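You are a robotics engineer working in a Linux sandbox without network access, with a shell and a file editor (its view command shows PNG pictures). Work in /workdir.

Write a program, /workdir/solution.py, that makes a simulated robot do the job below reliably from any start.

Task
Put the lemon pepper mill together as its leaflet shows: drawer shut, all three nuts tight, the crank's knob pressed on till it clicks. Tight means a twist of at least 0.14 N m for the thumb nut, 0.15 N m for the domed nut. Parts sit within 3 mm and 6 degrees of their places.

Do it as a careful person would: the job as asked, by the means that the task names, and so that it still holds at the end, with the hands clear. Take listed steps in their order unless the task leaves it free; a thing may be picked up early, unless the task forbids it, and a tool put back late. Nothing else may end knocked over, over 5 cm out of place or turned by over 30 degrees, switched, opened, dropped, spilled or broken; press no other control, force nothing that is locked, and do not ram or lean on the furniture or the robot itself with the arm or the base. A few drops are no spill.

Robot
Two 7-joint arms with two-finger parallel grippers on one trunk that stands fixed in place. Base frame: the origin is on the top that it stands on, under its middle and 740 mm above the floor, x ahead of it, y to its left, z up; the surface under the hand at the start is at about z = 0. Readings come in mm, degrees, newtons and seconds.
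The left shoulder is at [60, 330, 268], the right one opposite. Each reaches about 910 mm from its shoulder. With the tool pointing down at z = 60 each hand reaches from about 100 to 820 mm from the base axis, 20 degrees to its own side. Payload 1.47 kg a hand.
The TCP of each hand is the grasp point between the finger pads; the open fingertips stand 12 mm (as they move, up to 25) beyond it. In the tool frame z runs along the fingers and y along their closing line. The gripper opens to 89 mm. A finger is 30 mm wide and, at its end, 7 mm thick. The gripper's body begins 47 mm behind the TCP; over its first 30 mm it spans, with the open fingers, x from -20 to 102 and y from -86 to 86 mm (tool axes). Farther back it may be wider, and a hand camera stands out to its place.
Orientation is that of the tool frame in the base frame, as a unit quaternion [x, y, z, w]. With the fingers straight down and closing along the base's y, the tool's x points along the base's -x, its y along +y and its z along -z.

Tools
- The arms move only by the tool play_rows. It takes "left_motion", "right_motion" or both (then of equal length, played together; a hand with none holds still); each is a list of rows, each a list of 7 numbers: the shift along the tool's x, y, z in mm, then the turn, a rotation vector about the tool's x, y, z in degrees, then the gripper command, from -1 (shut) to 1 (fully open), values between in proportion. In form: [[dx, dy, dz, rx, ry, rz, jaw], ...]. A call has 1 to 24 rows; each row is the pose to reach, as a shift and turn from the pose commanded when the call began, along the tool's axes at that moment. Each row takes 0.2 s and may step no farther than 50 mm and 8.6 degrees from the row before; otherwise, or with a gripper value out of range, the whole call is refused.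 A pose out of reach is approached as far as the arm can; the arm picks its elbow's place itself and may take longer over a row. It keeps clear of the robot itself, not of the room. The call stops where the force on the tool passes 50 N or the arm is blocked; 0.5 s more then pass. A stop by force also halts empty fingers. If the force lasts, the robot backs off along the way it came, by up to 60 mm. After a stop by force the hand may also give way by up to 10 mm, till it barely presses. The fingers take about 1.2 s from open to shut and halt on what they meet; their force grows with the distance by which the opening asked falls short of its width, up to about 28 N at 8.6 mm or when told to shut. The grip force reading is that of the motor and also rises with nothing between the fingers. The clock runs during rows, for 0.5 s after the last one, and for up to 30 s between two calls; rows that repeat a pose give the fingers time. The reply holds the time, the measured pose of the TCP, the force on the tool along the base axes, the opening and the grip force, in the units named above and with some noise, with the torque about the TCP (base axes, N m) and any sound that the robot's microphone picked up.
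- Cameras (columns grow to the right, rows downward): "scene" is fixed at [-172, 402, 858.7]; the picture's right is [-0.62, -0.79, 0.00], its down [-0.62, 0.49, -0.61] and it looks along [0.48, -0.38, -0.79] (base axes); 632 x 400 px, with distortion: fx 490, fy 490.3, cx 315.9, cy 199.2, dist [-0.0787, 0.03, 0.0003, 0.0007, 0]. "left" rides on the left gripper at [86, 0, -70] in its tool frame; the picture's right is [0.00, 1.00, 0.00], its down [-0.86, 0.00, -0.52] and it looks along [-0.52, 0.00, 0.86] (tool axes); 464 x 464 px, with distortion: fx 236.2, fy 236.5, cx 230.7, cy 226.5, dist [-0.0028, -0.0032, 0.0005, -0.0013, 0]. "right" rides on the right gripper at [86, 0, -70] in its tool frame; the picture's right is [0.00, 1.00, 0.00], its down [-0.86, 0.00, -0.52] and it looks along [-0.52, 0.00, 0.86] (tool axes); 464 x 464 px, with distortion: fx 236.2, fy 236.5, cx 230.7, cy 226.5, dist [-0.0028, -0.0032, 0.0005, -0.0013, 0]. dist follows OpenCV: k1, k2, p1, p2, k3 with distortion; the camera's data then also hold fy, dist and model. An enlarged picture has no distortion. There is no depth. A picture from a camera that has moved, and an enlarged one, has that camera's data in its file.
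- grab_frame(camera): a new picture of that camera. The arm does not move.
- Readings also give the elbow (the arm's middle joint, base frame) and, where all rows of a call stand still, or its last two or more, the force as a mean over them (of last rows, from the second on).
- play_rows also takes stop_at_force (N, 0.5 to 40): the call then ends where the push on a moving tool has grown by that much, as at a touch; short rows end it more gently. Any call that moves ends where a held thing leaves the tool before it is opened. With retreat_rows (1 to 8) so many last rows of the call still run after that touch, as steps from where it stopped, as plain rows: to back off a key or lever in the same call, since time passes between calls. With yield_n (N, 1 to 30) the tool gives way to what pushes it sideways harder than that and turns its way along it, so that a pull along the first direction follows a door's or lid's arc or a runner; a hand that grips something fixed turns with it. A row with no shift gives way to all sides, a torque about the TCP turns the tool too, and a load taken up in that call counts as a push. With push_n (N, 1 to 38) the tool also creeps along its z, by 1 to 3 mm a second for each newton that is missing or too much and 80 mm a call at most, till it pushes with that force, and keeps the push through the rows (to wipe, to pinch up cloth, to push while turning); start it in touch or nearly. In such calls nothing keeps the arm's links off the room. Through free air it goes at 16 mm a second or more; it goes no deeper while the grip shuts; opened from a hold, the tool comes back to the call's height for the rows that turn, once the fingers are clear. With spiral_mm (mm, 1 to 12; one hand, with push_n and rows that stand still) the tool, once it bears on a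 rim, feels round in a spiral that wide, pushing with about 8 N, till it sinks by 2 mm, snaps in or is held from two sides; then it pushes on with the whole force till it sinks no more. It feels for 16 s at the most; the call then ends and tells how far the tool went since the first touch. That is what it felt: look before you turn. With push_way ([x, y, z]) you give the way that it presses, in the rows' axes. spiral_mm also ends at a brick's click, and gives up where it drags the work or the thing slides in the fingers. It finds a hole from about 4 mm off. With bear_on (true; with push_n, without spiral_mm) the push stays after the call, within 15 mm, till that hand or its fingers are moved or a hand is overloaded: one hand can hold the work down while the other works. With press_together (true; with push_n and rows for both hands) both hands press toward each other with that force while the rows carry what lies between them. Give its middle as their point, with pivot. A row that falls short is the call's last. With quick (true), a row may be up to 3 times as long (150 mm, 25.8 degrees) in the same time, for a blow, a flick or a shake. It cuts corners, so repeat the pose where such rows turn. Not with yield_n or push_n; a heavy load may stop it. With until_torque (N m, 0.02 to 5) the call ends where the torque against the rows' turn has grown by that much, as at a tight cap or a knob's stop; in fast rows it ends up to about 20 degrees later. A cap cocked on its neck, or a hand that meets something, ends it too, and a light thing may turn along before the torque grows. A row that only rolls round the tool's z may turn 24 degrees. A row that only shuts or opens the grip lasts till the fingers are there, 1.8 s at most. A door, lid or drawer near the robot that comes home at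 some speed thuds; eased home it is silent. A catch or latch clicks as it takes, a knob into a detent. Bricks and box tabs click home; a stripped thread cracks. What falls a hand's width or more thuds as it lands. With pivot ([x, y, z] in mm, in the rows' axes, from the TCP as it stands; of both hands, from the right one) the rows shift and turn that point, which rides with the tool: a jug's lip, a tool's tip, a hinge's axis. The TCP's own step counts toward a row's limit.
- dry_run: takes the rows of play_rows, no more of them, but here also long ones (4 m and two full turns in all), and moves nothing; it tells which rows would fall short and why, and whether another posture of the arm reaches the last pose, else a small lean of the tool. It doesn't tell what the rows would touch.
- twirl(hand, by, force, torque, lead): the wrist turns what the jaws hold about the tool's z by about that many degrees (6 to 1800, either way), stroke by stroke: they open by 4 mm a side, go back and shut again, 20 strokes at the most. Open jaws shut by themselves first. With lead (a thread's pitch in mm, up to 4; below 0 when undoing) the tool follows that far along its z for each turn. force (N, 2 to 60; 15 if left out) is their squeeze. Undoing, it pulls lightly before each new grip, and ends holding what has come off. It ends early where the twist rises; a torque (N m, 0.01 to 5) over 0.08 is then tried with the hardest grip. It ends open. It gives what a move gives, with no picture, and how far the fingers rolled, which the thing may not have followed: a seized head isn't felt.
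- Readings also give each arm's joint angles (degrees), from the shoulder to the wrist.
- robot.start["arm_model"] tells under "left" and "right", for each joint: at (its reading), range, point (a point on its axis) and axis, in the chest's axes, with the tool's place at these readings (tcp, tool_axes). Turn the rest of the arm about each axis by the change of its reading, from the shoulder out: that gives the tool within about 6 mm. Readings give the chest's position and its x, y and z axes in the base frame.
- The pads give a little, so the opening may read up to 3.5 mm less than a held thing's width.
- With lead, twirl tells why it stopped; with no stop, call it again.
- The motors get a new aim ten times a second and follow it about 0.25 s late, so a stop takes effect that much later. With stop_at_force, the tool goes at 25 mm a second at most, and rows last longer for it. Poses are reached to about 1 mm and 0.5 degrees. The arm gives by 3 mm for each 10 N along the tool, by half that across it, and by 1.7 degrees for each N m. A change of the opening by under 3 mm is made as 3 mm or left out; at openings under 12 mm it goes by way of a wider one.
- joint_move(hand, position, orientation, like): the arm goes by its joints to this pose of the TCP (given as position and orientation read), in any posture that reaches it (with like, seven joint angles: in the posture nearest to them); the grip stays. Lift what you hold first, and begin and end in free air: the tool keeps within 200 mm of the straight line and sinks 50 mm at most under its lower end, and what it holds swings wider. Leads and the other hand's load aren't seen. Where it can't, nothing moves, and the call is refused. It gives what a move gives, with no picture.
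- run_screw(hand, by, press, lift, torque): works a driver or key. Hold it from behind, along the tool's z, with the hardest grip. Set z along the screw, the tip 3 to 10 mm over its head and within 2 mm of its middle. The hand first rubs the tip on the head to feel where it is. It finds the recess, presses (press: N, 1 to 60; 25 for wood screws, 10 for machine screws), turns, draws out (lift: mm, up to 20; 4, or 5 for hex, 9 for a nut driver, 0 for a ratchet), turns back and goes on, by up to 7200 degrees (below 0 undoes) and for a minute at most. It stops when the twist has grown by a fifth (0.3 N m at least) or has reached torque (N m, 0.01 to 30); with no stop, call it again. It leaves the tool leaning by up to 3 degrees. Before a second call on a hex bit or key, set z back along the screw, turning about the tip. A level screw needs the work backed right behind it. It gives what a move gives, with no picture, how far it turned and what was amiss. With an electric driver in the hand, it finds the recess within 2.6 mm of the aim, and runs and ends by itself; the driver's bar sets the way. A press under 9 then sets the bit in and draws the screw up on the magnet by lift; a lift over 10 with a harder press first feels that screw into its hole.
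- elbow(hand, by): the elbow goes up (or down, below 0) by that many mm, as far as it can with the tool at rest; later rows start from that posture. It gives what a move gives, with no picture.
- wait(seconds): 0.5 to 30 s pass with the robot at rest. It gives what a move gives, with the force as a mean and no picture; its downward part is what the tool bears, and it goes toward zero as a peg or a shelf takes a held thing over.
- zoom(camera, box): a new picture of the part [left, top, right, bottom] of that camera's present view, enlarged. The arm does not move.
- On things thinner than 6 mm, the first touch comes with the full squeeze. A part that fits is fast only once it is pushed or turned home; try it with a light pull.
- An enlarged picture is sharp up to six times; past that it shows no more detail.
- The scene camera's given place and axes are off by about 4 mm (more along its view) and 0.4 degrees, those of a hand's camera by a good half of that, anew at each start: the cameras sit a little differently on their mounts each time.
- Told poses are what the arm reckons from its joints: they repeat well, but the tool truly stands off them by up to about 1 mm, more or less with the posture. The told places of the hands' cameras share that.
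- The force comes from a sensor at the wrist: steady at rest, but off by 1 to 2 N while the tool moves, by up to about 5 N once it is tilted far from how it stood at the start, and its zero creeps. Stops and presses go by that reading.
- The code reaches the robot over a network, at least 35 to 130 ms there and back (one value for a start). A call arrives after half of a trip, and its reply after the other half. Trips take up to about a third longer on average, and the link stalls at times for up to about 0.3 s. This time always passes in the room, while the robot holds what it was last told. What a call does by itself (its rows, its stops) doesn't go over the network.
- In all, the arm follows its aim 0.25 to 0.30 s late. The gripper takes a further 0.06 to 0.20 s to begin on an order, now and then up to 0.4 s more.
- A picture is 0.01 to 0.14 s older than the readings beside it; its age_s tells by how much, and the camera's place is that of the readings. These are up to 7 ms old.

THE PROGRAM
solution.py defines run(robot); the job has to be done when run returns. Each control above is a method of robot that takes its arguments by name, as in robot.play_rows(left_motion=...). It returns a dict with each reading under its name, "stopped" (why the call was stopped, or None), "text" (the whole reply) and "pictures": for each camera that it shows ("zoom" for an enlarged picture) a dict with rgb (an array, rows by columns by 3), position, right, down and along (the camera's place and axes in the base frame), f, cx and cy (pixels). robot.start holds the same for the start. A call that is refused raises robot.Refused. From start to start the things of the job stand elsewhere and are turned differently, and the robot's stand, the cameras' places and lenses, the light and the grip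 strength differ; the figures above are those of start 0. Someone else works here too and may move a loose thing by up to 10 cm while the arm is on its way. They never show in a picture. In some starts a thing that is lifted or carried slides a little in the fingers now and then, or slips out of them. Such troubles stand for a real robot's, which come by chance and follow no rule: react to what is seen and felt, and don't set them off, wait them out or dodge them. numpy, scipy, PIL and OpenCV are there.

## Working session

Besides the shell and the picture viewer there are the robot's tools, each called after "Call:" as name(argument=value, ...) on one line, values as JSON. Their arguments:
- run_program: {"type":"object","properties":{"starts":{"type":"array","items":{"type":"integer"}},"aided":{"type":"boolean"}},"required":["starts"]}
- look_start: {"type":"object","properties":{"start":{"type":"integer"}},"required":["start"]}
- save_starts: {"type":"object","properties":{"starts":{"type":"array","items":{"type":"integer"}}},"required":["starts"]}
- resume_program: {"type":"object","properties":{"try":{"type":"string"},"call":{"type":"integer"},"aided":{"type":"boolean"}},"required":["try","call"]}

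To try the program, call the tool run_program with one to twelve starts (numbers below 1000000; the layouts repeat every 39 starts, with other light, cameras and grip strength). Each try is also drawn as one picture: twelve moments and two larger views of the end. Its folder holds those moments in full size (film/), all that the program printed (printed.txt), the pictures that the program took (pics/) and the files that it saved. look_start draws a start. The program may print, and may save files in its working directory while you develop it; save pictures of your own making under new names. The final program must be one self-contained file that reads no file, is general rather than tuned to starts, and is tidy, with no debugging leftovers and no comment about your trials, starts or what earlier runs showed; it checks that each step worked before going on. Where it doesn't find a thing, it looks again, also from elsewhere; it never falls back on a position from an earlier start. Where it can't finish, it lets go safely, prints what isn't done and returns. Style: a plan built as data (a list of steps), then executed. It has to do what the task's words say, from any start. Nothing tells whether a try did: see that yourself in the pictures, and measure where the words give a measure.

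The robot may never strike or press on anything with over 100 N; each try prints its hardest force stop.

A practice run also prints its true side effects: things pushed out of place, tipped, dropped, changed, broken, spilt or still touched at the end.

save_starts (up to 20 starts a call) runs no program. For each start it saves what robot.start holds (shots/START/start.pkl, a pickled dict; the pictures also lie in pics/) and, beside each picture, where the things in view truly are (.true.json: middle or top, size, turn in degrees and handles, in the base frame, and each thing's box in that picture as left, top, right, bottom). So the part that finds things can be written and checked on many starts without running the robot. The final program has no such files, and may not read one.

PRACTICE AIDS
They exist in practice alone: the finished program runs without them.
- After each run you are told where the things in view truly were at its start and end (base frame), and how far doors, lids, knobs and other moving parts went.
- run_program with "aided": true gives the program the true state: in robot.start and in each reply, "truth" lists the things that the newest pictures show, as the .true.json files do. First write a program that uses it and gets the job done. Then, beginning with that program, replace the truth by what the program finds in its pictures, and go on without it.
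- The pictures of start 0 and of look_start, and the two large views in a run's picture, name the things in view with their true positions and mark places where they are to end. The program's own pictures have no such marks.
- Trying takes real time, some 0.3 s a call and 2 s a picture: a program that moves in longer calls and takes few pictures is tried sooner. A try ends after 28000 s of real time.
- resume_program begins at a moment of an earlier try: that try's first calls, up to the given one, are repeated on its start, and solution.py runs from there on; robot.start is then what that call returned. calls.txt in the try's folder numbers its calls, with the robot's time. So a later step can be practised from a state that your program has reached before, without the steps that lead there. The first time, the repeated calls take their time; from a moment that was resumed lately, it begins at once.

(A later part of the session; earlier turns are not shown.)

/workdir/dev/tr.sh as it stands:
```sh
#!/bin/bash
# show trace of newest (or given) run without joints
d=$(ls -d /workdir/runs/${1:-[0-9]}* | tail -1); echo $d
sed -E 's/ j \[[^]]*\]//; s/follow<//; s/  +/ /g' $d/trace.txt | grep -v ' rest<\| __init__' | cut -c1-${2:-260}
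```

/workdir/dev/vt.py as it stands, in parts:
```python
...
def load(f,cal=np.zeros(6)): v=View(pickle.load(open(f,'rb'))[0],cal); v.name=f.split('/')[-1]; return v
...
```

```bash
cd /workdir && cat > /tmp/t.py <<'EOF'
import pickle,glob
last=None
for f in sorted(glob.glob('/workdir/runs/032_start37/v*.pkl'))[60:]:
    d=pickle.load(open(f,'rb'))
    T={t['name']:t for t in d['truth']}
    s=' | '.join('%s %s y%.0f t%s'%(n[-5:],T[n]['centre'],T[n]['yaw'],T[n]['tilt']) for n in ('burr shaft','crank','domed nut','setting collar') if n in T)
    print(f.split('/')[-1][:14],s.replace('.0','').replace(', ',','))
print(T['mill box'])
EOF
python3 /tmp/t.py
```

```text
v061_sight.pkl shaft [289,42,102] y-4 t0 | crank [145,-102,12] y-15 t0 | d nut [375,-27,10] y98 t0 | ollar [151,-14,7] y61 t0
v062_sight.pkl shaft [289,42,102] y-4 t0 | crank [145,-102,12] y-15 t0 | d nut [375,-27,10] y98 t0 | ollar [151,-14,7] y61 t0
v063_sight.pkl shaft [289,42,102] y-4 t0 | crank [145,-102,12] y-15 t0 | d nut [375,-27,10] y98 t0 | ollar [151,-14,7] y61 t0
v064_sight.pkl shaft [289,42,102] y-4 t0 | crank [145,-102,12] y-15 t0 | d nut [375,-27,10] y98 t0 | ollar [151,-14,7] y61 t0
v065_sight.pkl shaft [289,42,102] y-4 t0 | crank [145,-102,12] y-15 t0 | d nut [375,-27,10] y98 t0 | ollar [151,-14,7] y61 t0
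v066_sight.pkl shaft [289,42,102] y-4 t0 | crank [145,-102,12] y-15 t0 | d nut [375,-27,10] y98 t0 | ollar [151,-14,7] y61 t0
v067_sight.pkl shaft [289,42,102] y-4 t0 | crank [145,-102,12] y-15 t0 | d nut [375,-27,10] y98 t0 | ollar [270,64,171] y55 t0
v068_sight.pkl shaft [289,42,102] y-4 t0 | crank [145,-102,12] y-15 t0 | d nut [375,-27,10] y98 t0 | ollar [289,42,201] y55 t0
v069_sight.pkl shaft [289,42,102] y-4 t0 | crank [145,-102,12] y-15 t0 | d nut [375,-27,10] y98 t0 | ollar [289,42,117] y58 t0
v070_sight.pkl shaft [289,42,102] y-4 t0 | crank [145,-102,12] y-15 t0 | d nut [375,-27,10] y98 t0 | ollar [289,42,117] y58 t0
v071_sight.pkl shaft [289,42,102] y-4 t0 | crank [145,-102,12] y-15 t0 | d nut [375,-27,10] y98 t0 | ollar [289,42,117] y58 t0
v072_sight.pkl shaft [289,42,102] y-4 t0 | crank [291,99,185] y-93 t0 | d nut [375,-27,10] y98 t0 | ollar [289,42,117] y58 t0
v073_sight.pkl shaft [289,42,102] y-4 t0 | crank [286,7,206] y-93 t0 | d nut [375,-27,10] y98 t0 | ollar [289,42,117] y58 t0
v074_measure_c shaft [289,42,102] y-4 t0 | crank [286,6,136] y-94 t3 | d nut [375,-27,10] y98 t0 | ollar [289,42,117] y58 t0
v075_measure_c shaft [289,42,102] y-4 t0 | crank [286,6,136] y-94 t3 | d nut [375,-27,10] y98 t0 | ollar [289,42,117] y58 t0
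v076_sight.pkl shaft [289,42,102] y-4 t0 | crank [286,6,136] y-94 t3 | d nut [375,-27,10] y98 t0 | ollar [289,42,117] y58 t0
v077_sight.pkl shaft [289,42,102] y-4 t0 | crank [286,6,136] y-94 t3 | d nut [375,-27,10] y98 t0 | ollar [289,42,117] y58 t0
v078_sight.pkl shaft [289,42,102] y-4 t0 | crank [286,6,136] y-94 t3 | d nut [270,66,173] y63 t0 | ollar [289,42,117] y58 t0
v079_sight.pkl shaft [289,42,102] y-4 t0 | crank [286,6,136] y-94 t3 | d nut [289,43,203] y63 t0 | ollar [289,42,117] y58 t0
v080_sight.pkl shaft [288,42,102] y-4 t0 | crank [286,7,135] y-94 t4 | d nut [288,42,153] y59 t0 | ollar [289,42,117] y58 t0
v081_sight.pkl shaft [288,42,102] y-4 t0 | crank [286,7,135] y-94 t4 | d nut [288,42,153] y59 t0 | ollar [289,42,117] y58 t0
v082_sight.pkl shaft [288,43,103] y-176 t2 | crank [285,79,136] y96 t3 | d nut [289,44,148] y-129 t2 | ollar [289,43,117] y56 t0
v083_sight.pkl shaft [288,43,103] y-176 t2 | crank [285,79,136] y96 t3 | d nut [289,44,148] y-129 t2 | ollar [289,43,117] y56 t0
v084_sight.pkl shaft [288,42,102] y179 t0 | crank [282,77,137] y100 t0 | d nut [288,43,147] y112 t0 | ollar [288,43,117] y56 t0
v085_sight.pkl shaft [288,42,102] y179 t0 | crank [282,77,137] y100 t0 | d nut [288,43,147] y112 t0 | ollar [288,43,117] y56 t0
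v086_sight.pkl shaft [288,43,102] y178 t0 | crank [283,78,137] y98 t0 | d nut [287,43,147] y110 t0 | ollar [288,43,117] y56 t0
v087_measure_c shaft [288,43,102] y178 t0 | crank [283,77,137] y99 t0 | d nut [288,43,147] y110 t0 | ollar [288,43,117] y56 t0
v088_measure_c shaft [288,43,102] y178 t0 | crank [283,77,137] y99 t0 | d nut [288,43,147] y110 t0 | ollar [288,43,117] y56 t0
v089_measure_c shaft [288,43,102] y178 t0 | crank [283,77,137] y99 t0 | d nut [288,43,147] y110 t0 | ollar [288,43,117] y56 t0
v090_sight.pkl shaft [288,43,102] y178 t0 | crank [283,77,137] y99 t0 | d nut [288,43,147] y110 t0 | ollar [288,43,117] y56 t0
v091_measure_c shaft [288,42,102] y-6 t0 | crank [290,7,137] y-85 t0 | d nut [288,42,147] y-74 t0 | ollar [288,43,117] y55 t0
v092_measure_c shaft [288,42,102] y-6 t0 | crank [290,7,137] y-85 t0 | d nut [288,42,147] y-74 t0 | ollar [288,43,117] y55 t0
v093_measure_c shaft [288,42,102] y-6 t0 | crank [290,7,137] y-85 t0 | d nut [288,42,147] y-74 t0 | ollar [288,43,117] y55 t0
v094_sight.pkl shaft [288,42,102] y-6 t0 | crank [290,7,137] y-85 t0 | d nut [288,42,147] y-74 t0 | ollar [288,43,117] y55 t0
v095_measure_c shaft [288,42,102] y-7 t0 | crank [290,7,137] y-85 t0 | d nut [288,42,147] y-74 t0 | ollar [288,43,117] y55 t0
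v096_measure_c shaft [288,42,102] y-7 t0 | crank [290,7,137] y-85 t0 | d nut [288,42,147] y-74 t0 | ollar [288,43,117] y55 t0
v097_measure_c shaft [288,42,102] y-7 t0 | crank [290,7,137] y-85 t0 | d nut [288,42,147] y-74 t0 | ollar [288,43,117] y55 t0
v098_sight.pkl shaft [288,42,102] y-7 t0 | crank [290,7,137] y-85 t0 | d nut [288,42,147] y-74 t0 | ollar [288,43,117] y55 t0
v099_measure_c shaft [288,42,102] y-6 t0 | crank [291,7,137] y-85 t0 | d nut [288,42,147] y-74 t0 | ollar [288,43,117] y55 t0
v100_measure_c shaft [288,42,102] y-6 t0 | crank [291,7,137] y-85 t0 | d nut [288,42,147] y-74 t0 | ollar [288,43,117] y55 t0
v101_measure_c shaft [288,42,102] y-6 t0 | crank [291,7,137] y-85 t0 | d nut [288,42,147] y-74 t0 | ollar [288,43,117] y55 t0
v102_sight.pkl shaft [288,42,102] y-6 t0 | crank [291,7,137] y-85 t0 | d nut [288,42,147] y-74 t0 | ollar [288,43,117] y55 t0
v103_measure_c shaft [288,43,102] y-6 t0 | crank [291,8,137] y-85 t0 | d nut [288,43,147] y-74 t0 | ollar [288,43,117] y55 t0
v104_measure_c shaft [288,43,102] y-6 t0 | crank [291,8,137] y-85 t0 | d nut [288,43,147] y-74 t0 | ollar [288,43,117] y55 t0
v105_measure_c shaft [288,43,102] y-6 t0 | crank [291,8,137] y-85 t0 | d nut [288,43,147] y-74 t0 | ollar [288,43,117] y55 t0
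v106_sight.pkl shaft [288,43,102] y-6 t0 | crank [291,8,137] y-85 t0 | d nut [288,43,147] y-74 t0 | ollar [288,43,117] y55 t0
v107_measure_c shaft [287,43,102] y-7 t0 | crank [290,8,137] y-85 t0 | d nut [287,43,147] y-74 t0 | ollar [288,43,117] y55 t0
v108_measure_c shaft [287,43,102] y-7 t0 | crank [290,8,137] y-85 t0 | d nut [287,43,147] y-74 t0 | ollar [288,43,117] y55 t0
v109_measure_c shaft [287,43,102] y-7 t0 | crank [290,8,137] y-85 t0 | d nut [287,43,147] y-74 t0 | ollar [288,43,117] y55 t0
v110_sight.pkl shaft [287,43,102] y-7 t0 | crank [290,8,137] y-85 t0 | d nut [287,43,147] y-74 t0 | ollar [288,43,117] y55 t0
v111_measure_c shaft [287,43,102] y-6 t0 | crank [290,8,137] y-85 t0 | d nut [287,43,147] y-74 t0 | ollar [288,43,117] y55 t0
v112_measure_c shaft [287,43,102] y-6 t0 | crank [290,8,137] y-85 t0 | d nut [287,43,147] y-74 t0 | ollar [288,43,117] y55 t0
v113_measure_c shaft [287,43,102] y-6 t0 | crank [290,8,137] y-85 t0 | d nut [287,43,147] y-74 t0 | ollar [288,43,117] y55 t0
v114_sight.pkl shaft [287,43,102] y-6 t0 | crank [290,8,137] y-85 t0 | d nut [287,43,147] y-74 t0 | ollar [288,43,117] y55 t0
v115_measure_c shaft [287,43,102] y-7 t0 | crank [290,8,137] y-86 t0 | d nut [287,43,147] y-74 t0 | ollar [288,43,117] y55 t0
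v116_measure_c shaft [287,43,102] y-7 t0 | crank [290,8,137] y-86 t0 | d nut [287,43,147] y-74 t0 | ollar [288,43,117] y55 t0
v117_measure_c shaft [287,43,102] y-7 t0 | crank [290,8,137] y-86 t0 | d nut [287,43,147] y-74 t0 | ollar [288,43,117] y55 t0
v118_sight.pkl shaft [287,43,102] y-7 t0 | crank [290,8,137] y-86 t0 | d nut [287,43,147] y-74 t0 | ollar [288,43,117] y55 t0
v119_measure_c shaft [287,42,102] y-7 t0 | crank [290,7,137] y-85 t0 | d nut [287,42,147] y-74 t0 | ollar [288,43,117] y55 t0
v120_measure_c shaft [287,42,102] y-7 t0 | crank [290,7,137] y-85 t0 | d nut [287,42,147] y-74 t0 | ollar [288,43,117] y55 t0
v121_measure_c shaft [287,42,102] y-7 t0 | crank [290,7,137] y-85 t0 | d nut [287,42,147] y-74 t0 | ollar [288,43,117] y55 t0
v122_sight.pkl shaft [287,42,102] y-7 t0 | crank [290,7,137] y-85 t0 | d nut [287,42,147] y-74 t0 | ollar [288,43,117] y55 t0
v123_measure_c shaft [287,42,102] y-11 t0 | crank [288,7,137] y-90 t0 | d nut [287,42,147] y-79 t0 | ollar [288,43,117] y55 t0
v124_measure_c shaft [287,42,102] y-11 t0 | crank [288,7,137] y-90 t0 | d nut [287,42,147] y-79 t0 | ollar [288,43,117] y55 t0
v125_measure_c shaft [287,42,102] y-11 t0 | crank [288,7,137] y-90 t0 | d nut [287,42,147] y-79 t0 | ollar [288,43,117] y55 t0
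v126_sight.pkl shaft [287,42,102] y-11 t0 | crank [288,7,137] y-90 t0 | d nut [287,42,147] y-79 t0 | ollar [288,43,117] y55 t0
v127_measure_c shaft [288,42,102] y-14 t0 | crank [286,7,137] y-93 t0 | d nut [288,42,147] y-82 t0 | ollar [288,43,117] y55 t0
v128_measure_c shaft [288,42,102] y-14 t0 | crank [286,7,137] y-93 t0 | d nut [288,42,147] y-82 t0 | ollar [288,43,117] y55 t0
v129_measure_c shaft [288,42,102] y-14 t0 | crank [286,7,137] y-93 t0 | d nut [288,42,147] y-82 t0 | ollar [288,43,117] y55 t0
v130_sight.pkl shaft [288,42,102] y-14 t0 | crank [286,7,137] y-93 t0 | d nut [288,42,147] y-82 t0 | ollar [288,43,117] y55 t0
v131_sight.pkl shaft [288,42,102] y-14 t0 | crank [286,7,137] y-93 t0 | d nut [288,42,147] y-82 t0 | ollar [288,43,117] y55 t0
v132_sight.pkl shaft [288,42,102] y-14 t0 | crank [286,7,137] y-93 t0 | d nut [288,42,147] y-82 t0 | ollar [288,43,117] y55 t0
v133_sight.pkl shaft [288,42,102] y-14 t0 | crank [286,7,137] y-93 t0 | d nut [288,42,147] y-82 t0 | ollar [288,43,117] y55 t0
v134_sight.pkl shaft [288,42,103] y-14 t2 | crank [286,6,136] y-93 t2 | d nut [288,41,147] y-82 t2 | ollar [288,42,117] y55 t0
v135_measure_c shaft [288,42,103] y-15 t3 | crank [286,6,136] y-93 t3 | d nut [288,40,148] y-82 t3 | ollar [288,42,117] y55 t0
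v136_measure_c shaft [288,42,103] y-15 t3 | crank [286,6,136] y-93 t3 | d nut [288,40,148] y-82 t3 | ollar [288,42,117] y55 t0
v137_measure_c shaft [288,42,103] y-14 t1 | crank [287,7,136] y-92 t1 | d nut [288,42,147] y-81 t1 | ollar [288,42,117] y55 t0
v138_measure_c shaft [288,42,103] y-14 t1 | crank [287,7,136] y-92 t1 | d nut [288,42,147] y-81 t1 | ollar [288,42,117] y55 t0
{'name': 'mill box', 'centre': [287.0, 43.0, 44.0], 'size': [156.0, 108.0, 88.0], 'yaw': -92.0, 'tilt': 0, 'foot_top_z': [0.0, 88.0]}
```

```bash
cd /workdir && dev/tr.sh 032_start37 175 | sed -n '/^## STEP 15/,/^## STEP 16/p' | grep -v 'open_to<stroke\|move<stroke\|grip<stroke' | sed -E 's/<tighten|<carry_out//g' | cut -c1-150 | tail -n +8 | head -110
```

```text
t: 1014.8 r move<reach_round [288.6 42.3 191.4] yaw 162.2 F [-0.3 -0.1 0.5] T [ 0. -0.01 0. ] w 32.0 
t: 1016.4 r feel<reach_round [288.5 41.2 172.8] yaw 162.3 F [-0.2 0.2 0.5] T [-0.03 0. 0. ] w 32.0 
t: 1017.2 r move<settle<reach_round [288.3 41.3 171.7] yaw 162.3 F [-0.1 0.2 0.4] T [-0.03 0.01 0. ] w 32.0 
t: 1018.3 r move<settle<reach_round [288.3 41.4 171.7] yaw 162.3 F [0. 0.1 0.2] T [-0.02 0.02 -0.01] w 32.0 
t: 1019.3 r move<settle<reach_round [288.2 41.7 171.6] yaw 162.8 F [ 0. -0.1 0.2] T [0.01 0.02 0.01] w 32.0 
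t: 1024.6 r stroke [288.8 42.3 171.6] yaw 97.2 F [-0.2 0.3 0.7] T [-0.02 0. -0.01] w 23.7 
t: 1032.5 r stroke [288.6 42.2 171.6] yaw 97.2 F [-1.2 0.9 3.4] T [0.04 0.07 0.01] w 22.3 
t: 1039.8 r stroke [288.8 42.2 171. ] yaw 97.3 F [0.3 0.6 0.4] T [-0.03 -0.04 0. ] w 22.3 
t: 1047.3 r stroke [288.4 42.2 170.2] yaw 97.3 F [1.3 2.2 0.6] T [ 0.12 -0.05 0. ] w 22.3 
t: 1055.2 r stroke [288.7 42.1 170.2] yaw 97.2 F [0.2 1. 1. ] T [ 0.06 0.02 -0.01] w 22.3 
t: 1063.0 r stroke [288.4 42.3 169.7] yaw 97.1 F [1.2 1. 0.2] T [ 0.02 -0.09 0.02] w 22.3 
t: 1070.0 r stroke [288.5 42.1 169.7] yaw 97.3 F [-0.5 0.3 0.6] T [-0.02 -0.04 0. ] w 22.8 
t: 1077.1 r stroke [288.3 42.3 169.3] yaw 96.9 F [ 0.6 -0.4 3.3] T [ 0.01 -0.06 0.02] w 23.7 
t: 1084.3 r stroke [288.5 42.4 168.5] yaw 97.5 F [0.4 0.8 0.6] T [0.01 0.02 0.02] w 23.9 
t: 1092.7 r stroke [288.6 42.2 167.8] yaw 97.2 F [ 0.1 -0.1 0.8] T [-0.01 -0.06 0.02] w 23.9 
t: 1099.7 r stroke [288.5 42.2 167.7] yaw 97.2 F [1.6 1.9 0.6] T [ 0.02 -0.09 0.02] w 23.9 
t: 1106.9 r stroke [288.3 42.1 167.3] yaw 97.0 F [0.4 0.3 0.6] T [ 0. -0.02 -0.01] w 23.7 
t: 1115.0 r stroke [288.4 42. 166.4] yaw 97.2 F [-0.2 0.3 0.6] T [0. 0.05 0. ] w 22.3 
t: 1122.1 r stroke [288.2 42.3 166.4] yaw 97.3 F [0.1 0.6 0.3] T [-0.01 0. -0.01] w 23.2 
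t: 1130.2 r stroke [288.5 42.4 166. ] yaw 96.9 F [1.5 4.1 0.8] T [ 0.03 -0.05 0.02] w 23.7 
t: 1137.5 r stroke [288.5 42.6 165.9] yaw 97.1 F [1.5 3.9 0.5] T [ 0.06 -0.14 0.03] w 23.9 
t: 1146.1 r stroke [288.5 43.8 165.4] yaw 97.2 F [2.6 5.8 0.5] T [ 0.13 -0.16 0.04] w 23.9 
t: 1154.9 r stroke [288.9 42.2 166. ] yaw 108.2 F [0.4 1.5 0.4] T [ 0.01 0.05 -0.06] w 22.3 stopped in row 11 (right hand): the torque grew by the amo
t: 1157.9 r move<wrench [287.9 41.6 165.9] yaw -132.4 F [ 0.3 -0.1 0.3] T [ 0. 0.07 -0.02] w 31.5 
t: 1161.5 r open_to<grip<wrench [287.8 41.9 166. ] yaw -132.6 F [-0.5 1. 0.7] T [0.04 0.03 0. ] w 23.9 
t: 1162.7 r wrench [287.8 41.9 166. ] yaw -136.6 F [-1.1 1.6 0.4] T [0.04 0.02 0.07] w 23.9 
t: 1163.7 r wrench [287.9 42.1 166. ] yaw -140.8 F [-0.9 1.2 0.8] T [-0.04 -0.02 0.03] w 23.9 
t: 1164.7 r wrench [287.8 42.3 166. ] yaw -144.6 F [-0.5 1.5 0.4] T [-0.02 0.05 0.04] w 23.9 
t: 1165.7 r wrench [287.7 42.1 165.9] yaw -148.4 F [-0.9 2.8 0.4] T [-0.01 0.01 0.05] w 23.9 
t: 1166.8 r wrench [287.9 42.5 166. ] yaw -152.6 F [-2.1 1.9 0.9] T [-0.03 0.08 0.07] w 23.9 
t: 1167.8 r wrench [287.8 42.4 165.9] yaw -156.5 F [-0.9 2.8 0.3] T [ 0. -0.03 0.06] w 23.9 
t: 1168.8 r wrench [287.5 42.5 165.9] yaw -160.4 F [-0.7 3. 0.3] T [-0.02 -0.01 0.07] w 23.9 
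t: 1169.8 r wrench [287.7 42.7 165.9] yaw -164.4 F [-1.9 2.2 0.1] T [-0.03 0.05 0.06] w 23.9 
t: 1170.9 r wrench [287.3 42.6 165.7] yaw -168.3 F [-1.4 2.9 0.4] T [-0.02 -0.03 0.16] w 23.9 
t: 1174.1 r wrench [286.8 42.8 165.7] yaw -172.2 F [-3.1 3.1 0.3] T [-0.02 -0.01 0.24] w 23.9 
## wrench domed nut 40.0 0.24333333333333332 -0.013333333333333334
t: 1178.3 r open_to<wrench [286.1 43.3 165.6] yaw -172.2 F [-0.2 -0.3 0.5] T [ 0.04 -0.01 -0.02] w 32.0 
t: 1179.7 r move [288. 41.3 197.6] yaw -172.7 F [ 0. -0.2 0.4] T [ 0.02 0.02 -0.01] w 32.0 
PIC v082_sight
## fit domed nut [288.29 44.17 137.7 ] yaw -37.9 tilt 0.0 q 0.87 n 94 moved [-0.05 2.32 0. ] 0.0 TRUE-est [ 0.71 -0.17 -0.7 ] dyaw 0.0 tilt 2
## TROUBLE tighten the domed nut the domed nut is not down on its seat
t: 1183.2 r open_to<recover [288. 41.3 197.3] yaw -172.7 F [-0.1 -0.3 0.4] T [ 0.04 0.01 -0.01] w 42.1 
t: 1184.5 r move<recover [288. 42.2 227.3] yaw -172.7 F [-0.2 -0.1 0.1] T [ 0. -0.01 -0.01] w 42.1 
t: 1186.8 r move<travel<go_to_best [288.1 44.8 198.5] yaw 162.1 F [0. 0. 0.6] T [ 0. 0.03 -0.01] w 42.1 
t: 1188.0 r open_to<reach_round [288.2 44.8 198.4] yaw 162.1 F [ 0. -0.1 0.5] T [ 0.01 0.03 -0.02] w 32.0 
PIC v083_sight
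## fit domed nut [288.18 44.54 137.7 ] yaw -37.9 tilt 0.0 q 0.85 n 94 moved [-0.11 0.37 0. ] 0.0 TRUE-est [ 0.82 -0.54 -0.7 ] dyaw 0.0 tilt 2
t: 1190.0 r move<reach_round [288. 44.9 186. ] yaw 162.8 F [ 0.1 -0.3 0.7] T [0.04 0.03 0. ] w 32.0 
t: 1191.7 r feel<reach_round [288.5 44.4 167.4] yaw 162.8 F [-0.2 -0.1 0.4] T [ 0.02 -0.01 0. ] w 32.0 
t: 1192.5 r move<settle<reach_round [288.4 44.4 166. ] yaw 162.8 F [-0.3 0.1 0.5] T [-0.02 -0.02 -0.01] w 32.0 
t: 1195.8 r stroke [288.6 44.3 166.1] yaw -135.1 F [ 0.2 -0.5 1. ] T [-0.02 0.01 -0.04] w 23.2 stopped in row 2 (right hand): the torque grew by the a
t: 1197.7 r move<wrench [288.7 44.3 166. ] yaw -132.7 F [ 0. -0.1 0.4] T [ 0. 0.03 -0.01] w 32.4 
t: 1201.1 r open_to<grip<wrench [288.8 44.3 166.1] yaw -132.7 F [ 0.7 -0.9 0.7] T [ 0.01 0.02 -0.02] w 23.7 
t: 1202.1 r wrench [288.6 44.2 166.1] yaw -136.7 F [ 1.2 -1.9 1. ] T [-0.07 0. -0.05] w 23.2 
t: 1203.2 r wrench [288.8 44.4 166.1] yaw -140.6 F [ 1.8 -2.3 0.7] T [-0.05 -0.12 0. ] w 22.3 
t: 1204.3 r wrench [288.7 44.3 166.1] yaw -144.9 F [ 2.4 -2. 0.6] T [-0.04 -0.13 0.03] w 22.3 
t: 1205.4 r wrench [288.6 44.1 166.1] yaw -148.8 F [ 3.3 -1.7 0.3] T [-0.12 -0.18 0.02] w 22.3 
t: 1206.4 r wrench [288.8 44. 166. ] yaw -152.6 F [ 3.3 -1.5 0.6] T [-0.18 -0.2 0.02] w 22.3 
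t: 1207.4 r wrench [288.6 43.8 166.1] yaw -156.5 F [ 3.3 -1.5 0.4] T [-0.17 -0.16 0.02] w 22.3 
t: 1208.6 r wrench [288.7 43.7 166.1] yaw -160.4 F [ 3.3 -1.7 0.4] T [-0.17 -0.16 0.03] w 22.3 
t: 1209.6 r wrench [288.6 43.8 166.1] yaw -164.5 F [ 3.3 -1.3 0.4] T [-0.22 -0.16 0.03] w 22.3 
t: 1210.6 r wrench [288.6 43.7 166. ] yaw -168.8 F [ 3.6 -1.4 0.6] T [-0.2 -0.13 0.07] w 22.3 
t: 1211.7 r wrench [288.8 43.8 166. ] yaw -172.5 F [ 2.3 -2. 0.5] T [-0.17 -0.14 0.08] w 22.3 
t: 1212.7 r wrench [288.7 43.8 166. ] yaw -176.6 F [ 1.9 -1.8 0.6] T [-0.25 -0.13 0.07] w 22.3 
t: 1213.7 r wrench [288.7 43.8 166. ] yaw 179.3 F [ 1.9 -2. 0.6] T [-0.21 -0.12 0.1 ] w 22.3 
t: 1214.7 r wrench [288.6 43.8 166. ] yaw 175.5 F [ 1.9 -2.4 0.6] T [-0.17 -0.09 0.12] w 22.3 
t: 1217.9 r wrench [288.5 43.8 166. ] yaw 171.5 F [ 1.6 -2.2 0.6] T [-0.23 -0.14 0.08] w 22.3 
t: 1219.0 r wrench [288.4 43.8 166. ] yaw 167.5 F [ 1.9 -2.4 0.6] T [-0.2 -0.07 0.09] w 22.3 
t: 1220.0 r wrench [288.3 43.9 165.9] yaw 163.2 F [ 1.8 -2. 0.6] T [-0.25 -0.11 0.05] w 22.3 
t: 1221.0 r wrench [288.2 43.9 165.9] yaw 159.5 F [ 1.8 -2. 0.4] T [-0.25 -0.09 0.05] w 22.3 
t: 1222.1 r wrench [288.2 43.9 165.9] yaw 155.2 F [ 1.7 -2.4 0.7] T [-0.21 -0.1 0.04] w 22.3 
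t: 1223.1 r wrench [288.2 43.9 165.9] yaw 151.5 F [ 1.9 -2.2 0.8] T [-0.24 -0.07 0.04] w 22.3 
t: 1224.1 r wrench [288.2 43.8 165.9] yaw 147.4 F [ 1.7 -2.3 0.8] T [-0.22 -0.09 0.04] w 22.3 
t: 1225.2 r wrench [288.2 43.9 165.9] yaw 143.5 F [ 1.8 -2.4 0.7] T [-0.25 -0.04 0.04] w 22.3 
t: 1226.2 r wrench [288. 44. 166.] yaw 139.7 F [ 1.1 -3.2 0.9] T [-0.17 -0.09 0.17] w 22.3 
t: 1229.6 r wrench [287.8 44.2 166. ] yaw 135.6 F [ 1.4 -3.2 0.9] T [ 0.02 -0.08 0.16] w 22.3 
t: 1232.8 r wrench [287.8 44.3 165.9] yaw 131.7 F [-0.4 -4.5 2.1] T [ 0. -0.02 0.18] w 22.3 
t: 1236.0 r wrench [287.8 44.1 165.9] yaw 127.7 F [ 0.5 -1.4 0.4] T [-0.11 -0.1 0.17] w 22.3 
t: 1239.2 r wrench [287.8 44.2 165.9] yaw 123.8 F [-0.2 -0.8 0.4] T [ 0. -0.03 0.16] w 22.3 
t: 1242.4 r wrench [288. 44.3 165.9] yaw 119.3 F [-0.6 -0.3 0.6] T [-0.04 -0.02 0.06] w 22.3 
## wrench domed nut 108.0 0.14 -0.013333333333333334
t: 1243.5 r open_to<wrench [288.1 44.2 165.9] yaw 119.3 F [ 0. -0.1 0.5] T [ 0.01 0.03 -0.02] w 31.5 
t: 1247.6 r stroke [288.5 44.6 166.1] yaw -137.1 F [ 0.6 -0.3 0.8] T [-0.02 -0.08 -0.02] w 23.2 stopped in row 2 (right hand): the torque grew by the 
t: 1249.8 r move<wrench [288. 45. 165.7] yaw -132.5 F [0.1 0.3 0.5] T [-0.03 0.05 -0.01] w 32.4 
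t: 1253.4 r open_to<grip<wrench [288. 44.4 166. ] yaw -132.5 F [ 0.7 -0.4 0.8] T [ 0.01 -0.01 -0.01] w 23.7 
t: 1254.4 r wrench [288.2 44.2 165.9] yaw -136.8 F [ 0.3 -0.7 0.5] T [-0.01 0.01 0. ] w 23.7 
t: 1255.4 r wrench [288.2 44.2 165.7] yaw -140.6 F [ 0.1 -0.2 0.3] T [-0.02 -0.08 0. ] w 23.2 
t: 1256.5 r wrench [288.6 44.3 165.8] yaw -144.5 F [1.1 0. 0.3] T [ 0.06 -0.06 -0.01] w 22.1 
t: 1257.5 r wrench [288.3 44.4 165.7] yaw -148.3 F [ 0.8 -1.4 0.5] T [-0.01 -0.12 0.09] w 22.1 
t: 1258.5 r wrench [288.3 44.4 165.7] yaw -152.2 F [ 1. -2.2 0.7] T [-0.11 -0.08 0.06] w 22.1 
t: 1259.5 r wrench [288.3 44.3 165.7] yaw -156.3 F [ 2.3 -1.7 0.4] T [-0.05 -0.18 0.07] w 22.1 
t: 1260.6 r wrench [288.3 44.3 165.7] yaw -160.7 F [ 2.8 -1.6 0.5] T [-0.06 -0.13 0.08] w 22.1 
t: 1261.6 r wrench [288.5 44.4 165.7] yaw -164.3 F [ 1.2 -2.4 1. ] T [-0.1 -0.08 0.06] w 22.1 
t: 1262.6 r wrench [288.5 44.3 165.6] yaw -168.4 F [ 2. -1.9 0.7] T [-0.08 -0.12 0.08] w 22.1 
t: 1263.7 r wrench [288.5 44. 165.6] yaw -172.2 F [ 1.9 -2. 0.4] T [-0.18 -0.18 0.09] w 22.1 
t: 1264.7 r wrench [288.4 44.1 165.6] yaw -176.6 F [ 1.3 -3. 0.8] T [-0.15 -0.14 0.08] w 22.1 
t: 1265.7 r wrench [288.2 43.9 165.6] yaw 179.7 F [ 1.3 -3.3 0.9] T [-0.17 -0.1 0.21] w 22.1 
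t: 1268.9 r wrench [287.4 44. 165.8] yaw 176.1 F [-0.3 -2.7 1.5] T [-0.05 -0.09 0.37] w 22.3 
## wrench domed nut 52.0 0.33 -0.01
t: 1272.3 r open_to<wrench [288.2 44.5 166.2] yaw 175.4 F [ 0. -0.3 0.4] T [0.04 0.02 0. ] w 31.5 
t: 1273.7 r move [287.3 44.4 197.9] yaw 175.4 F [-0.3 -0.3 0.5] T [ 0.05 -0.03 -0.01] w 31.5 
PIC v084_sight
## fit domed nut [288.1 42.38 137.7 ] yaw -37.9 tilt 0.0 q 0.92 n 88 moved [-0.07 -2.16 0. ] 0.0 TRUE-est [-0.1 0.62 -0.7 ] dyaw 0.0 tilt 0
## TROUBLE tighten the domed nut the domed nut is not down on its seat
t: 1277.0 r open_to<recover [287.2 44.4 197.6] yaw 175.4 F [-0.3 -0.2 0.5] T [ 0.03 -0.02 -0.01] w 41.6 
t: 1278.2 r move<recover [287.6 44.6 227.7] yaw 175.4 F [-0.2 0.1 0.1] T [-0.02 0. -0.01] w 41.6 
t: 1280.1 r move<travel<go_to_best [287.8 42.3 198. ] yaw 162.4 F [ 0.3 -0.4 0.4] T [0.06 0.07 0. ] w 41.6 
t: 1281.1 r open_to<reach_round [288.1 42.3 198. ] yaw 162.4 F [0. 0. 0.7] T [ 0. 0.03 -0.01] w 31.5 
PIC v085_sight
## fit domed nut [287.88 42.62 137.7 ] yaw -37.9 tilt 0.0 q 0.81 n 94 moved [-0.22 0.25 0. ] 0.0 TRUE-est [ 0.12 0.38 -0.7 ] dyaw 0.0 tilt 0
```

```bash
cd /workdir && for r in 032_start37 032_start47 032_start62; do dev/tr.sh $r 175 | sed -n '/^## STEP 8/,/^## STEP 11/p' | grep -v 'open_to<stroke\|move<stroke\|grip<stroke' | sed -E 's/<tighten|<carry_out//g' | grep -B2 'wrench' | cut -c1-140; done; cat > /tmp/t.py <<'EOF'
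import pickle,glob
for r in ('032_start37','032_start47','032_start62','031_start37'):
  last=None
  for f in sorted(glob.glob('/workdir/runs/%s/v*.pkl'%r))[30:]:
    d=pickle.load(open(f,'rb'))
    s=' | '.join('%s y%.0f t%s'%(t['centre'],t['yaw'],t['tilt']) for t in d['truth'] if t['name'] in('thumb nut','mill box') and 40<t['centre'][2]<100)
    if s!=last: print(r,f.split('/')[-1][:14],s.replace('.0','').replace(', ',','))
    last=s
EOF
python3 /tmp/t.py
```

```text
t: 619.5 l stroke [286.4 -19.7 109.5] yaw 37.8 F [-0.4 0.2 -0.1] T [-0.02 -0.04 0.02] w 20.5 
t: 625.1 l stroke [286.4 -19.5 109.2] yaw 140.1 F [-0.1 0.4 0. ] T [-0.05 -0.05 -0.03] w 20.5 stopped in row 4 (left hand): the torque grew 
t: 627.4 l move<wrench [286.4 -19.5 109.1] yaw 167.9 F [ 0. 0.4 -0.1] T [-0.06 0. 0.01] w 29.7 
t: 631.2 l open_to<grip<wrench [286.4 -19.6 109. ] yaw 167.8 F [ 0. -0.3 -0.2] T [-0.02 0.04 0.01] w 22.1 
t: 633.0 l wrench [286.4 -19.6 109. ] yaw 164.1 F [ 0.4 -0.5 -0.2] T [-0.04 -0.01 0.05] w 22.1 
t: 634.1 l wrench [286.4 -19.5 109. ] yaw 160.0 F [-0.1 -0.1 -0.5] T [-0.07 -0.07 0.08] w 22.1 
t: 635.1 l wrench [286.4 -19.5 109. ] yaw 156.0 F [ 0.1 -0.3 -0.4] T [-0.03 -0.03 0.11] w 22.1 
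t: 636.1 l wrench [286.3 -19.5 109. ] yaw 152.3 F [ 0.3 -0.5 -0.8] T [-0.04 0.01 0.18] w 22.1 
t: 639.5 l wrench [286.3 -19.4 109.1] yaw 148.1 F [ 0.1 0.2 -0.3] T [-0.04 -0.01 0.13] w 22.1 
t: 642.6 l wrench [286.2 -19.4 109.2] yaw 144.3 F [-0.1 0.1 -0.6] T [-0.09 -0.02 0.13] w 22.1 
t: 645.9 l wrench [286.2 -19.3 109.3] yaw 139.9 F [ 0.1 -0.2 -0.4] T [-0.05 0.01 0.07] w 22.1 
t: 646.9 l wrench [286.4 -19.4 109.4] yaw 135.8 F [-1.1 -1.4 -0.7] T [-0.03 0.05 0.03] w 21.6 
t: 647.9 l wrench [286.4 -19.3 109.5] yaw 132.0 F [-0.2 0.1 -0.3] T [-0.06 0. 0.03] w 21.2 
t: 649.0 l wrench [286.3 -19.2 109.6] yaw 127.8 F [-0.3 0.1 0. ] T [-0.03 -0.05 -0.07] w 20.7 
t: 650.0 l wrench [286.1 -18.7 109.7] yaw 123.9 F [-0.2 0.5 0.1] T [-0.05 -0.01 0.14] w 20.5 
t: 653.1 l wrench [286.1 -18.6 109.7] yaw 120.3 F [-1.5 2.5 0.1] T [ 0.02 -0.06 0.21] w 20.5 
t: 656.3 l wrench [286.2 -18.6 109.7] yaw 116.5 F [-1.3 2.7 0. ] T [ 0. -0.02 0.27] w 20.5 
t: 659.5 l wrench [286.2 -18.5 109.8] yaw 112.4 F [-0.2 0.2 -0.2] T [-0.07 0.01 0.35] w 20.7 
## wrench first thumb nut 56.0 0.19333333333333333 0.01
t: 663.8 l open_to<wrench [286.5 -19.1 109.4] yaw 112.0 F [-0.1 0.4 0. ] T [-0.05 -0.02 0.01] w 29.7 
--
t: 831.4 l stroke [291.2 104.8 109.4] yaw 7.3 F [-0.4 0.4 0.1] T [-0.05 -0.07 0.04] w 21.6 
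t: 837.4 l stroke [291.4 104.6 109.6] yaw 121.1 F [-0.4 0.4 0. ] T [-0.08 -0.04 0.08] w 21.6 stopped in row 3 (left hand): the torque grew b
t: 839.5 l move<wrench [291.2 104.7 109.3] yaw 137.7 F [-0.4 0.4 -0.2] T [-0.06 -0.06 0.01] w 29.9 
t: 842.8 l open_to<grip<wrench [291.2 104.8 109.2] yaw 137.5 F [ 0.1 1. -0.3] T [-0.07 -0.07 0.02] w 20.5 
t: 843.9 l wrench [291.3 104.8 109.2] yaw 133.3 F [-0.3 0.2 -0.2] T [-0.01 -0.17 0.07] w 20.5 
t: 844.9 l wrench [291.3 104.8 109.2] yaw 129.6 F [-0.3 0.2 -0.1] T [-0.04 -0.05 0.09] w 20.5 
t: 845.9 l wrench [291.3 104.8 109.2] yaw 125.4 F [-0.2 0.8 0.1] T [-0.05 -0.08 0.14] w 20.5 
t: 849.1 l wrench [291.3 104.8 109.2] yaw 121.4 F [-0.5 -0.2 -0.4] T [-0.03 -0.07 0.14] w 20.5 
t: 852.3 l wrench [291.3 104.8 109.2] yaw 117.7 F [-0.5 0.4 0.1] T [-0.08 0. 0.18] w 20.5 
t: 855.4 l wrench [291.3 104.9 109.2] yaw 113.9 F [-0.6 0.2 0. ] T [-0.05 -0.1 0.22] w 20.5 
t: 858.6 l wrench [291.4 104.9 109.2] yaw 109.7 F [-1. 0.4 0.4] T [-0.06 -0.12 0.26] w 20.5 
t: 861.8 l wrench [291.4 105. 109.2] yaw 105.8 F [-0.4 0.3 -0.2] T [-0.05 -0.07 0.37] w 20.7 
## wrench second thumb nut 32.0 0.21666666666666667 0.01
t: 865.2 l open_to<wrench [291.4 105. 109.1] yaw 105.4 F [-0.5 0.4 -0.4] T [-0.05 -0.08 0.01] w 29.7 
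t: 601.2 r stroke [296. 85.1 109.9] yaw -107.7 F [-1. -0.5 0.9] T [ 0.09 -0.13 0. ] w 21.5 
t: 607.8 r stroke [296.1 85.1 109.3] yaw -57.0 F [-0.7 -0.5 0.6] T [ 0.04 -0.12 -0.06] w 22.0 stopped in row 9 (right hand): the torque grew
t: 610.5 r move<wrench [296.8 85.1 109.1] yaw 23.0 F [-0.5 -0.2 0.7] T [ 0.03 -0.07 -0.02] w 30.0 
t: 614.1 r open_to<grip<wrench [296.4 85.6 109.5] yaw 22.8 F [-0.7 -0.2 0.8] T [ 0.05 -0.08 -0.01] w 21.5 
t: 615.3 r wrench [296.4 85.5 109.4] yaw 18.8 F [-0.2 -0.4 0.4] T [ 0.04 -0.08 0.06] w 21.5 
t: 616.4 r wrench [296.3 85.5 109.4] yaw 14.8 F [-0.5 -0.6 0.3] T [ 0.05 -0.11 0.04] w 21.5 
t: 617.4 r wrench [296.4 85.5 109.4] yaw 10.7 F [-0.3 -0.3 0.9] T [ 0.02 -0.03 -0.01] w 21.2 
t: 618.4 r wrench [296.6 85.5 109.4] yaw 6.3 F [-0.2 0. 0.5] T [ 0.05 -0.06 -0.04] w 20.8 
t: 619.5 r wrench [296.4 85.4 109.4] yaw 2.6 F [-0.2 -0.8 0.7] T [ 0.03 -0.08 0.07] w 20.5 
t: 620.5 r wrench [296.4 85.4 109.4] yaw -1.4 F [-0.1 -0.4 0.4] T [ 0.07 -0.04 0.07] w 20.5 
t: 621.5 r wrench [296.4 85.4 109.4] yaw -5.2 F [-0.9 -0.5 0.6] T [ 0.03 -0.11 0.13] w 20.5 
t: 624.8 r wrench [296.4 85.4 109.3] yaw -9.2 F [-0.3 -0.5 0.7] T [ 0.06 -0.04 0.19] w 20.5 
t: 628.0 r wrench [296.3 85.4 109.3] yaw -12.9 F [-0.5 -0.4 0.5] T [ 0.03 -0.14 0.2 ] w 20.5 
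t: 631.3 r wrench [296.3 85.2 109.4] yaw -16.9 F [-0.4 -1. 0.5] T [ 0.13 -0.1 0.26] w 20.5 
t: 634.5 r wrench [296.4 85.2 109.4] yaw -20.7 F [-0.4 -0.8 0.7] T [ 0.1 -0.06 0.36] w 20.8 
## wrench first thumb nut 44.0 0.22666666666666668 -0.01
t: 637.8 r open_to<wrench [296.4 85.2 109.4] yaw -21.4 F [-0.3 -0.6 0.5] T [ 0.1 -0.06 -0.01] w 29.5 
--
t: 807.9 r stroke [405.6 27.5 109.2] yaw 117.1 F [-0.8 -0.4 0.3] T [ 0.08 -0.12 0.01] w 20.5 
t: 814.8 r stroke [405.6 27.5 109.1] yaw 164.9 F [-1.5 -0.2 0.6] T [ 0.08 -0.13 -0.07] w 20.5 stopped in row 8 (right hand): the torque grew
t: 817.4 r move<wrench [405.8 27.7 109.3] yaw -112.3 F [-1. -0.6 -0.2] T [ 0.09 -0.16 -0.01] w 29.5 
t: 820.9 r open_to<grip<wrench [406. 27.6 109.3] yaw -112.6 F [-0.6 -0.6 -0.1] T [ 0.09 -0.12 0. ] w 21.2 
t: 821.9 r wrench [406. 27.6 109.3] yaw -116.2 F [-0.9 -0.3 0.2] T [ 0.04 -0.15 0.08] w 21.2 
t: 822.9 r wrench [406. 27.6 109.3] yaw -120.3 F [-0.5 -0.6 0.2] T [ 0.07 -0.08 0.12] w 21.2 
t: 826.2 r wrench [406. 27.6 109.3] yaw -124.3 F [-0.9 -0.4 0.3] T [-0.01 -0.2 0.16] w 21.2 
t: 829.4 r wrench [406. 27.6 109.3] yaw -128.0 F [-1. -0.6 0.5] T [ 0.07 -0.12 0.22] w 21.2 
t: 832.7 r wrench [406.1 27.7 109.2] yaw -132.0 F [-0.8 -0.5 0. ] T [ 0.07 -0.17 0.15] w 21.5 
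t: 835.9 r wrench [406.1 27.7 109.2] yaw -136.0 F [-0.6 -0.6 0.1] T [ 0.13 -0.05 0.13] w 22.0 
t: 839.2 r wrench [406.2 27.7 109.2] yaw -140.2 F [-0.6 -0.4 -0.1] T [ 0.02 -0.11 0.17] w 22.0 
t: 842.4 r wrench [406.2 27.6 109.1] yaw -144.3 F [-1.4 -0.6 0.6] T [ 0.07 -0.17 0.13] w 22.0 
t: 845.6 r wrench [406.4 27.7 109.1] yaw -148.2 F [-0.8 -0.7 0. ] T [ 0.06 -0.14 0.1 ] w 22.0 
t: 846.7 r wrench [406.4 27.7 109. ] yaw -152.3 F [-0.5 -0.3 0.6] T [ 0.02 -0.11 0.07] w 21.5 
t: 847.7 r wrench [406.4 27.6 109. ] yaw -156.3 F [-0.7 -0.3 0. ] T [ 0.14 -0.09 -0.02] w 21.2 
t: 848.8 r wrench [406.2 27.6 109. ] yaw -160.5 F [-0.7 -0.6 0. ] T [ 0.06 -0.17 -0.07] w 20.8 
t: 850.6 r wrench [406. 27.5 109. ] yaw -164.4 F [-1. -0.7 0. ] T [ 0.09 -0.13 0. ] w 20.5 
t: 851.6 r wrench [405.9 27.5 109. ] yaw -168.0 F [-1.3 0.1 -0.1] T [ 0.02 -0.18 0.22] w 20.5 
t: 854.9 r wrench [405.8 27.4 109. ] yaw -171.7 F [-0.3 -0.1 0. ] T [ 0.05 -0.11 0.27] w 20.8 
t: 858.1 r wrench [405.8 27.4 108.9] yaw -175.8 F [0.1 0.1 0.1] T [ 0.09 -0.12 0.24] w 20.8 
t: 861.3 r wrench [405.7 27.4 109. ] yaw -180.0 F [-1. -0.6 0.1] T [ 0.03 -0.11 0.24] w 21.2 
t: 864.6 r wrench [405.4 27.3 109.1] yaw 176.1 F [-0.2 -0.3 0. ] T [ 0.11 -0.1 0.23] w 21.5 
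t: 867.8 r wrench [405.3 27.3 109.2] yaw 172.0 F [-0.5 0.3 -0.1] T [ 0.07 -0.13 0.16] w 22.0 
t: 871.1 r wrench [405.9 27.2 109.2] yaw 167.7 F [-1. -0.1 0.1] T [ 0.06 -0.11 0.15] w 22.0 
t: 874.3 r wrench [405.3 27.3 109.2] yaw 163.6 F [-0.6 -0.8 0.1] T [ 0.06 -0.05 0.11] w 22.0 
t: 877.5 r wrench [405.9 27.1 109.3] yaw 159.7 F [-0.3 -0.6 0.1] T [ 0.06 -0.03 0.07] w 22.0 
t: 878.6 r wrench [405.8 27.1 109.4] yaw 155.8 F [-1. 0. 0.2] T [ 0.02 -0.15 0.04] w 21.5 
t: 879.6 r wrench [405.9 26.8 109.6] yaw 151.8 F [-1. -0.6 0. ] T [ 0.07 -0.14 0. ] w 21.2 
t: 880.6 r wrench [405.7 27. 109.7] yaw 147.4 F [-1.3 -0.3 0.2] T [ 0.03 -0.17 -0.06] w 20.8 
t: 881.7 r wrench [405.5 27.1 109.8] yaw 143.9 F [-1.5 -0.7 0.1] T [-0.01 -0.09 0.12] w 20.5 
t: 884.9 r wrench [405.4 27.1 109.8] yaw 140.0 F [0.3 0.8 0.1] T [ 0.06 -0.11 0.36] w 20.8 
## wrench second thumb nut 108.0 0.22333333333333336 -0.01
t: 889.1 r open_to<wrench [406.2 27.2 109.3] yaw 139.6 F [-0.5 -0.4 0.1] T [ 0.07 -0.07 0. ] w 29.5 
t: 755.0 l stroke [310.2 -91.6 109.9] yaw 26.6 F [ 0. -0.8 0.8] T [ 0.05 -0.03 0.02] w 20.4 
t: 760.8 l stroke [309.9 -92. 110. ] yaw 134.9 F [ 0.9 -0.7 0.6] T [ 0.15 -0.01 -0.08] w 20.4 stopped in row 4 (left hand): the torque grew 
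t: 762.8 l move<wrench [310.2 -92. 109.6] yaw 156.9 F [-0.3 -0.9 0.7] T [ 0.14 -0.06 0. ] w 29.5 
t: 766.2 l open_to<grip<wrench [309.9 -92. 109.6] yaw 156.7 F [ 0. -0.3 0.8] T [ 0.13 -0.04 -0.01] w 22.1 
t: 767.2 l wrench [309.8 -92. 109.6] yaw 152.9 F [ 0. -0.5 0.6] T [ 0.13 -0.05 0.09] w 22.1 
t: 768.2 l wrench [309.8 -92. 109.6] yaw 148.7 F [-0.2 -1.2 0.3] T [ 0.16 -0.07 0.06] w 21.6 
t: 769.3 l wrench [309.9 -92.1 109.6] yaw 144.8 F [-0.4 -0.9 0.6] T [ 0.11 -0.05 0.03] w 21.6 
t: 770.3 l wrench [309.8 -92. 109.6] yaw 140.7 F [-0.1 -0.4 0.8] T [ 0.11 -0.05 -0.02] w 21.1 
t: 771.4 l wrench [309.8 -92. 109.6] yaw 136.7 F [-0.1 -0.6 0.6] T [ 0.1 -0.05 0.02] w 20.4 
t: 772.4 l wrench [309.9 -92.1 109.6] yaw 133.1 F [-0.5 -1.5 0.5] T [ 0.13 -0.09 0.1 ] w 20.4 
t: 773.4 l wrench [309.9 -92.1 109.6] yaw 129.1 F [-0.2 -0.7 0.2] T [ 0.11 -0.05 0.18] w 20.4 
t: 776.6 l wrench [309.9 -92.1 109.6] yaw 125.2 F [-0.7 -1.3 0.4] T [ 0.13 -0.04 0.2 ] w 20.4 
t: 779.8 l wrench [310. -92.1 109.6] yaw 121.2 F [-0.8 -1.4 0.5] T [ 0.11 -0.09 0.29] w 20.4 
t: 782.9 l wrench [309.9 -92.1 109.6] yaw 117.3 F [-0.4 -0.6 -0.1] T [ 0.09 -0.07 0.37] w 20.8 
## wrench first thumb nut 40.0 0.24 0.0
t: 786.1 l open_to<wrench [309.9 -92. 109.5] yaw 116.8 F [-0.3 -0.7 0.2] T [ 0.1 -0.06 0. ] w 30.0 
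032_start37 v031_sight.pkl [289,43,44] y-92 t0
032_start37 v055_sight.pkl [289,42,44] y-92 t0 | [287,-20,92] y31 t0
032_start37 v057_sight.pkl [289,42,44] y-93 t0 | [286,-19,86] y3 t0
032_start37 v062_sight.pkl [289,43,44] y-92 t0 | [286,-19,86] y3 t0 | [291,105,92] y160 t0
032_start37 v064_sight.pkl [289,43,44] y-92 t0 | [286,-19,86] y3 t0 | [291,105,86] y131 t0
032_start37 v082_sight.pkl [288,43,44] y-92 t0 | [286,-19,86] y3 t0 | [291,104,86] y131 t0
032_start37 v083_sight.pkl [288,42,44] y-92 t0 | [286,-19,86] y3 t0 | [291,104,86] y131 t0
032_start37 v084_sight.pkl [287,43,44] y-92 t0 | [285,-19,86] y3 t0 | [290,105,86] y131 t0
032_start47 v031_sight.pkl [351,57,44] y152 t0
032_start47 v053_sight.pkl [351,57,44] y152 t0 | [296,85,92] y-104 t0
032_start47 v055_sight.pkl [351,56,44] y152 t0 | [296,85,86] y-131 t0
032_start47 v060_sight.pkl [351,56,44] y152 t0 | [296,85,86] y-131 t0 | [406,28,92] y-165 t0
032_start47 v062_sight.pkl [351,56,44] y152 t0 | [296,86,86] y-131 t0 | [405,27,86] y165 t0
032_start62 v031_sight.pkl [342,-38,44] y-118 t0
032_start62 v077_sight.pkl [341,-38,44] y-119 t0 | [311,-92,92] y-10 t0
032_start62 v079_sight.pkl [340,-38,44] y-119 t0 | [310,-92,86] y-37 t0
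031_start37 v031_overview. [289,43,44] y-92 t0
031_start37 v057_sight.pkl [289,43,44] y-92 t0 | [287,-19,92] y155 t0
031_start37 v059_sight.pkl [289,43,44] y-93 t0 | [286,-19,86] y138 t0
031_start37 v064_sight.pkl [289,43,44] y-93 t0 | [292,105,92] y35 t0 | [286,-19,86] y137 t0
031_start37 v066_sight.pkl [289,43,44] y-93 t0 | [292,105,86] y18 t0 | [286,-19,86] y137 t0
```

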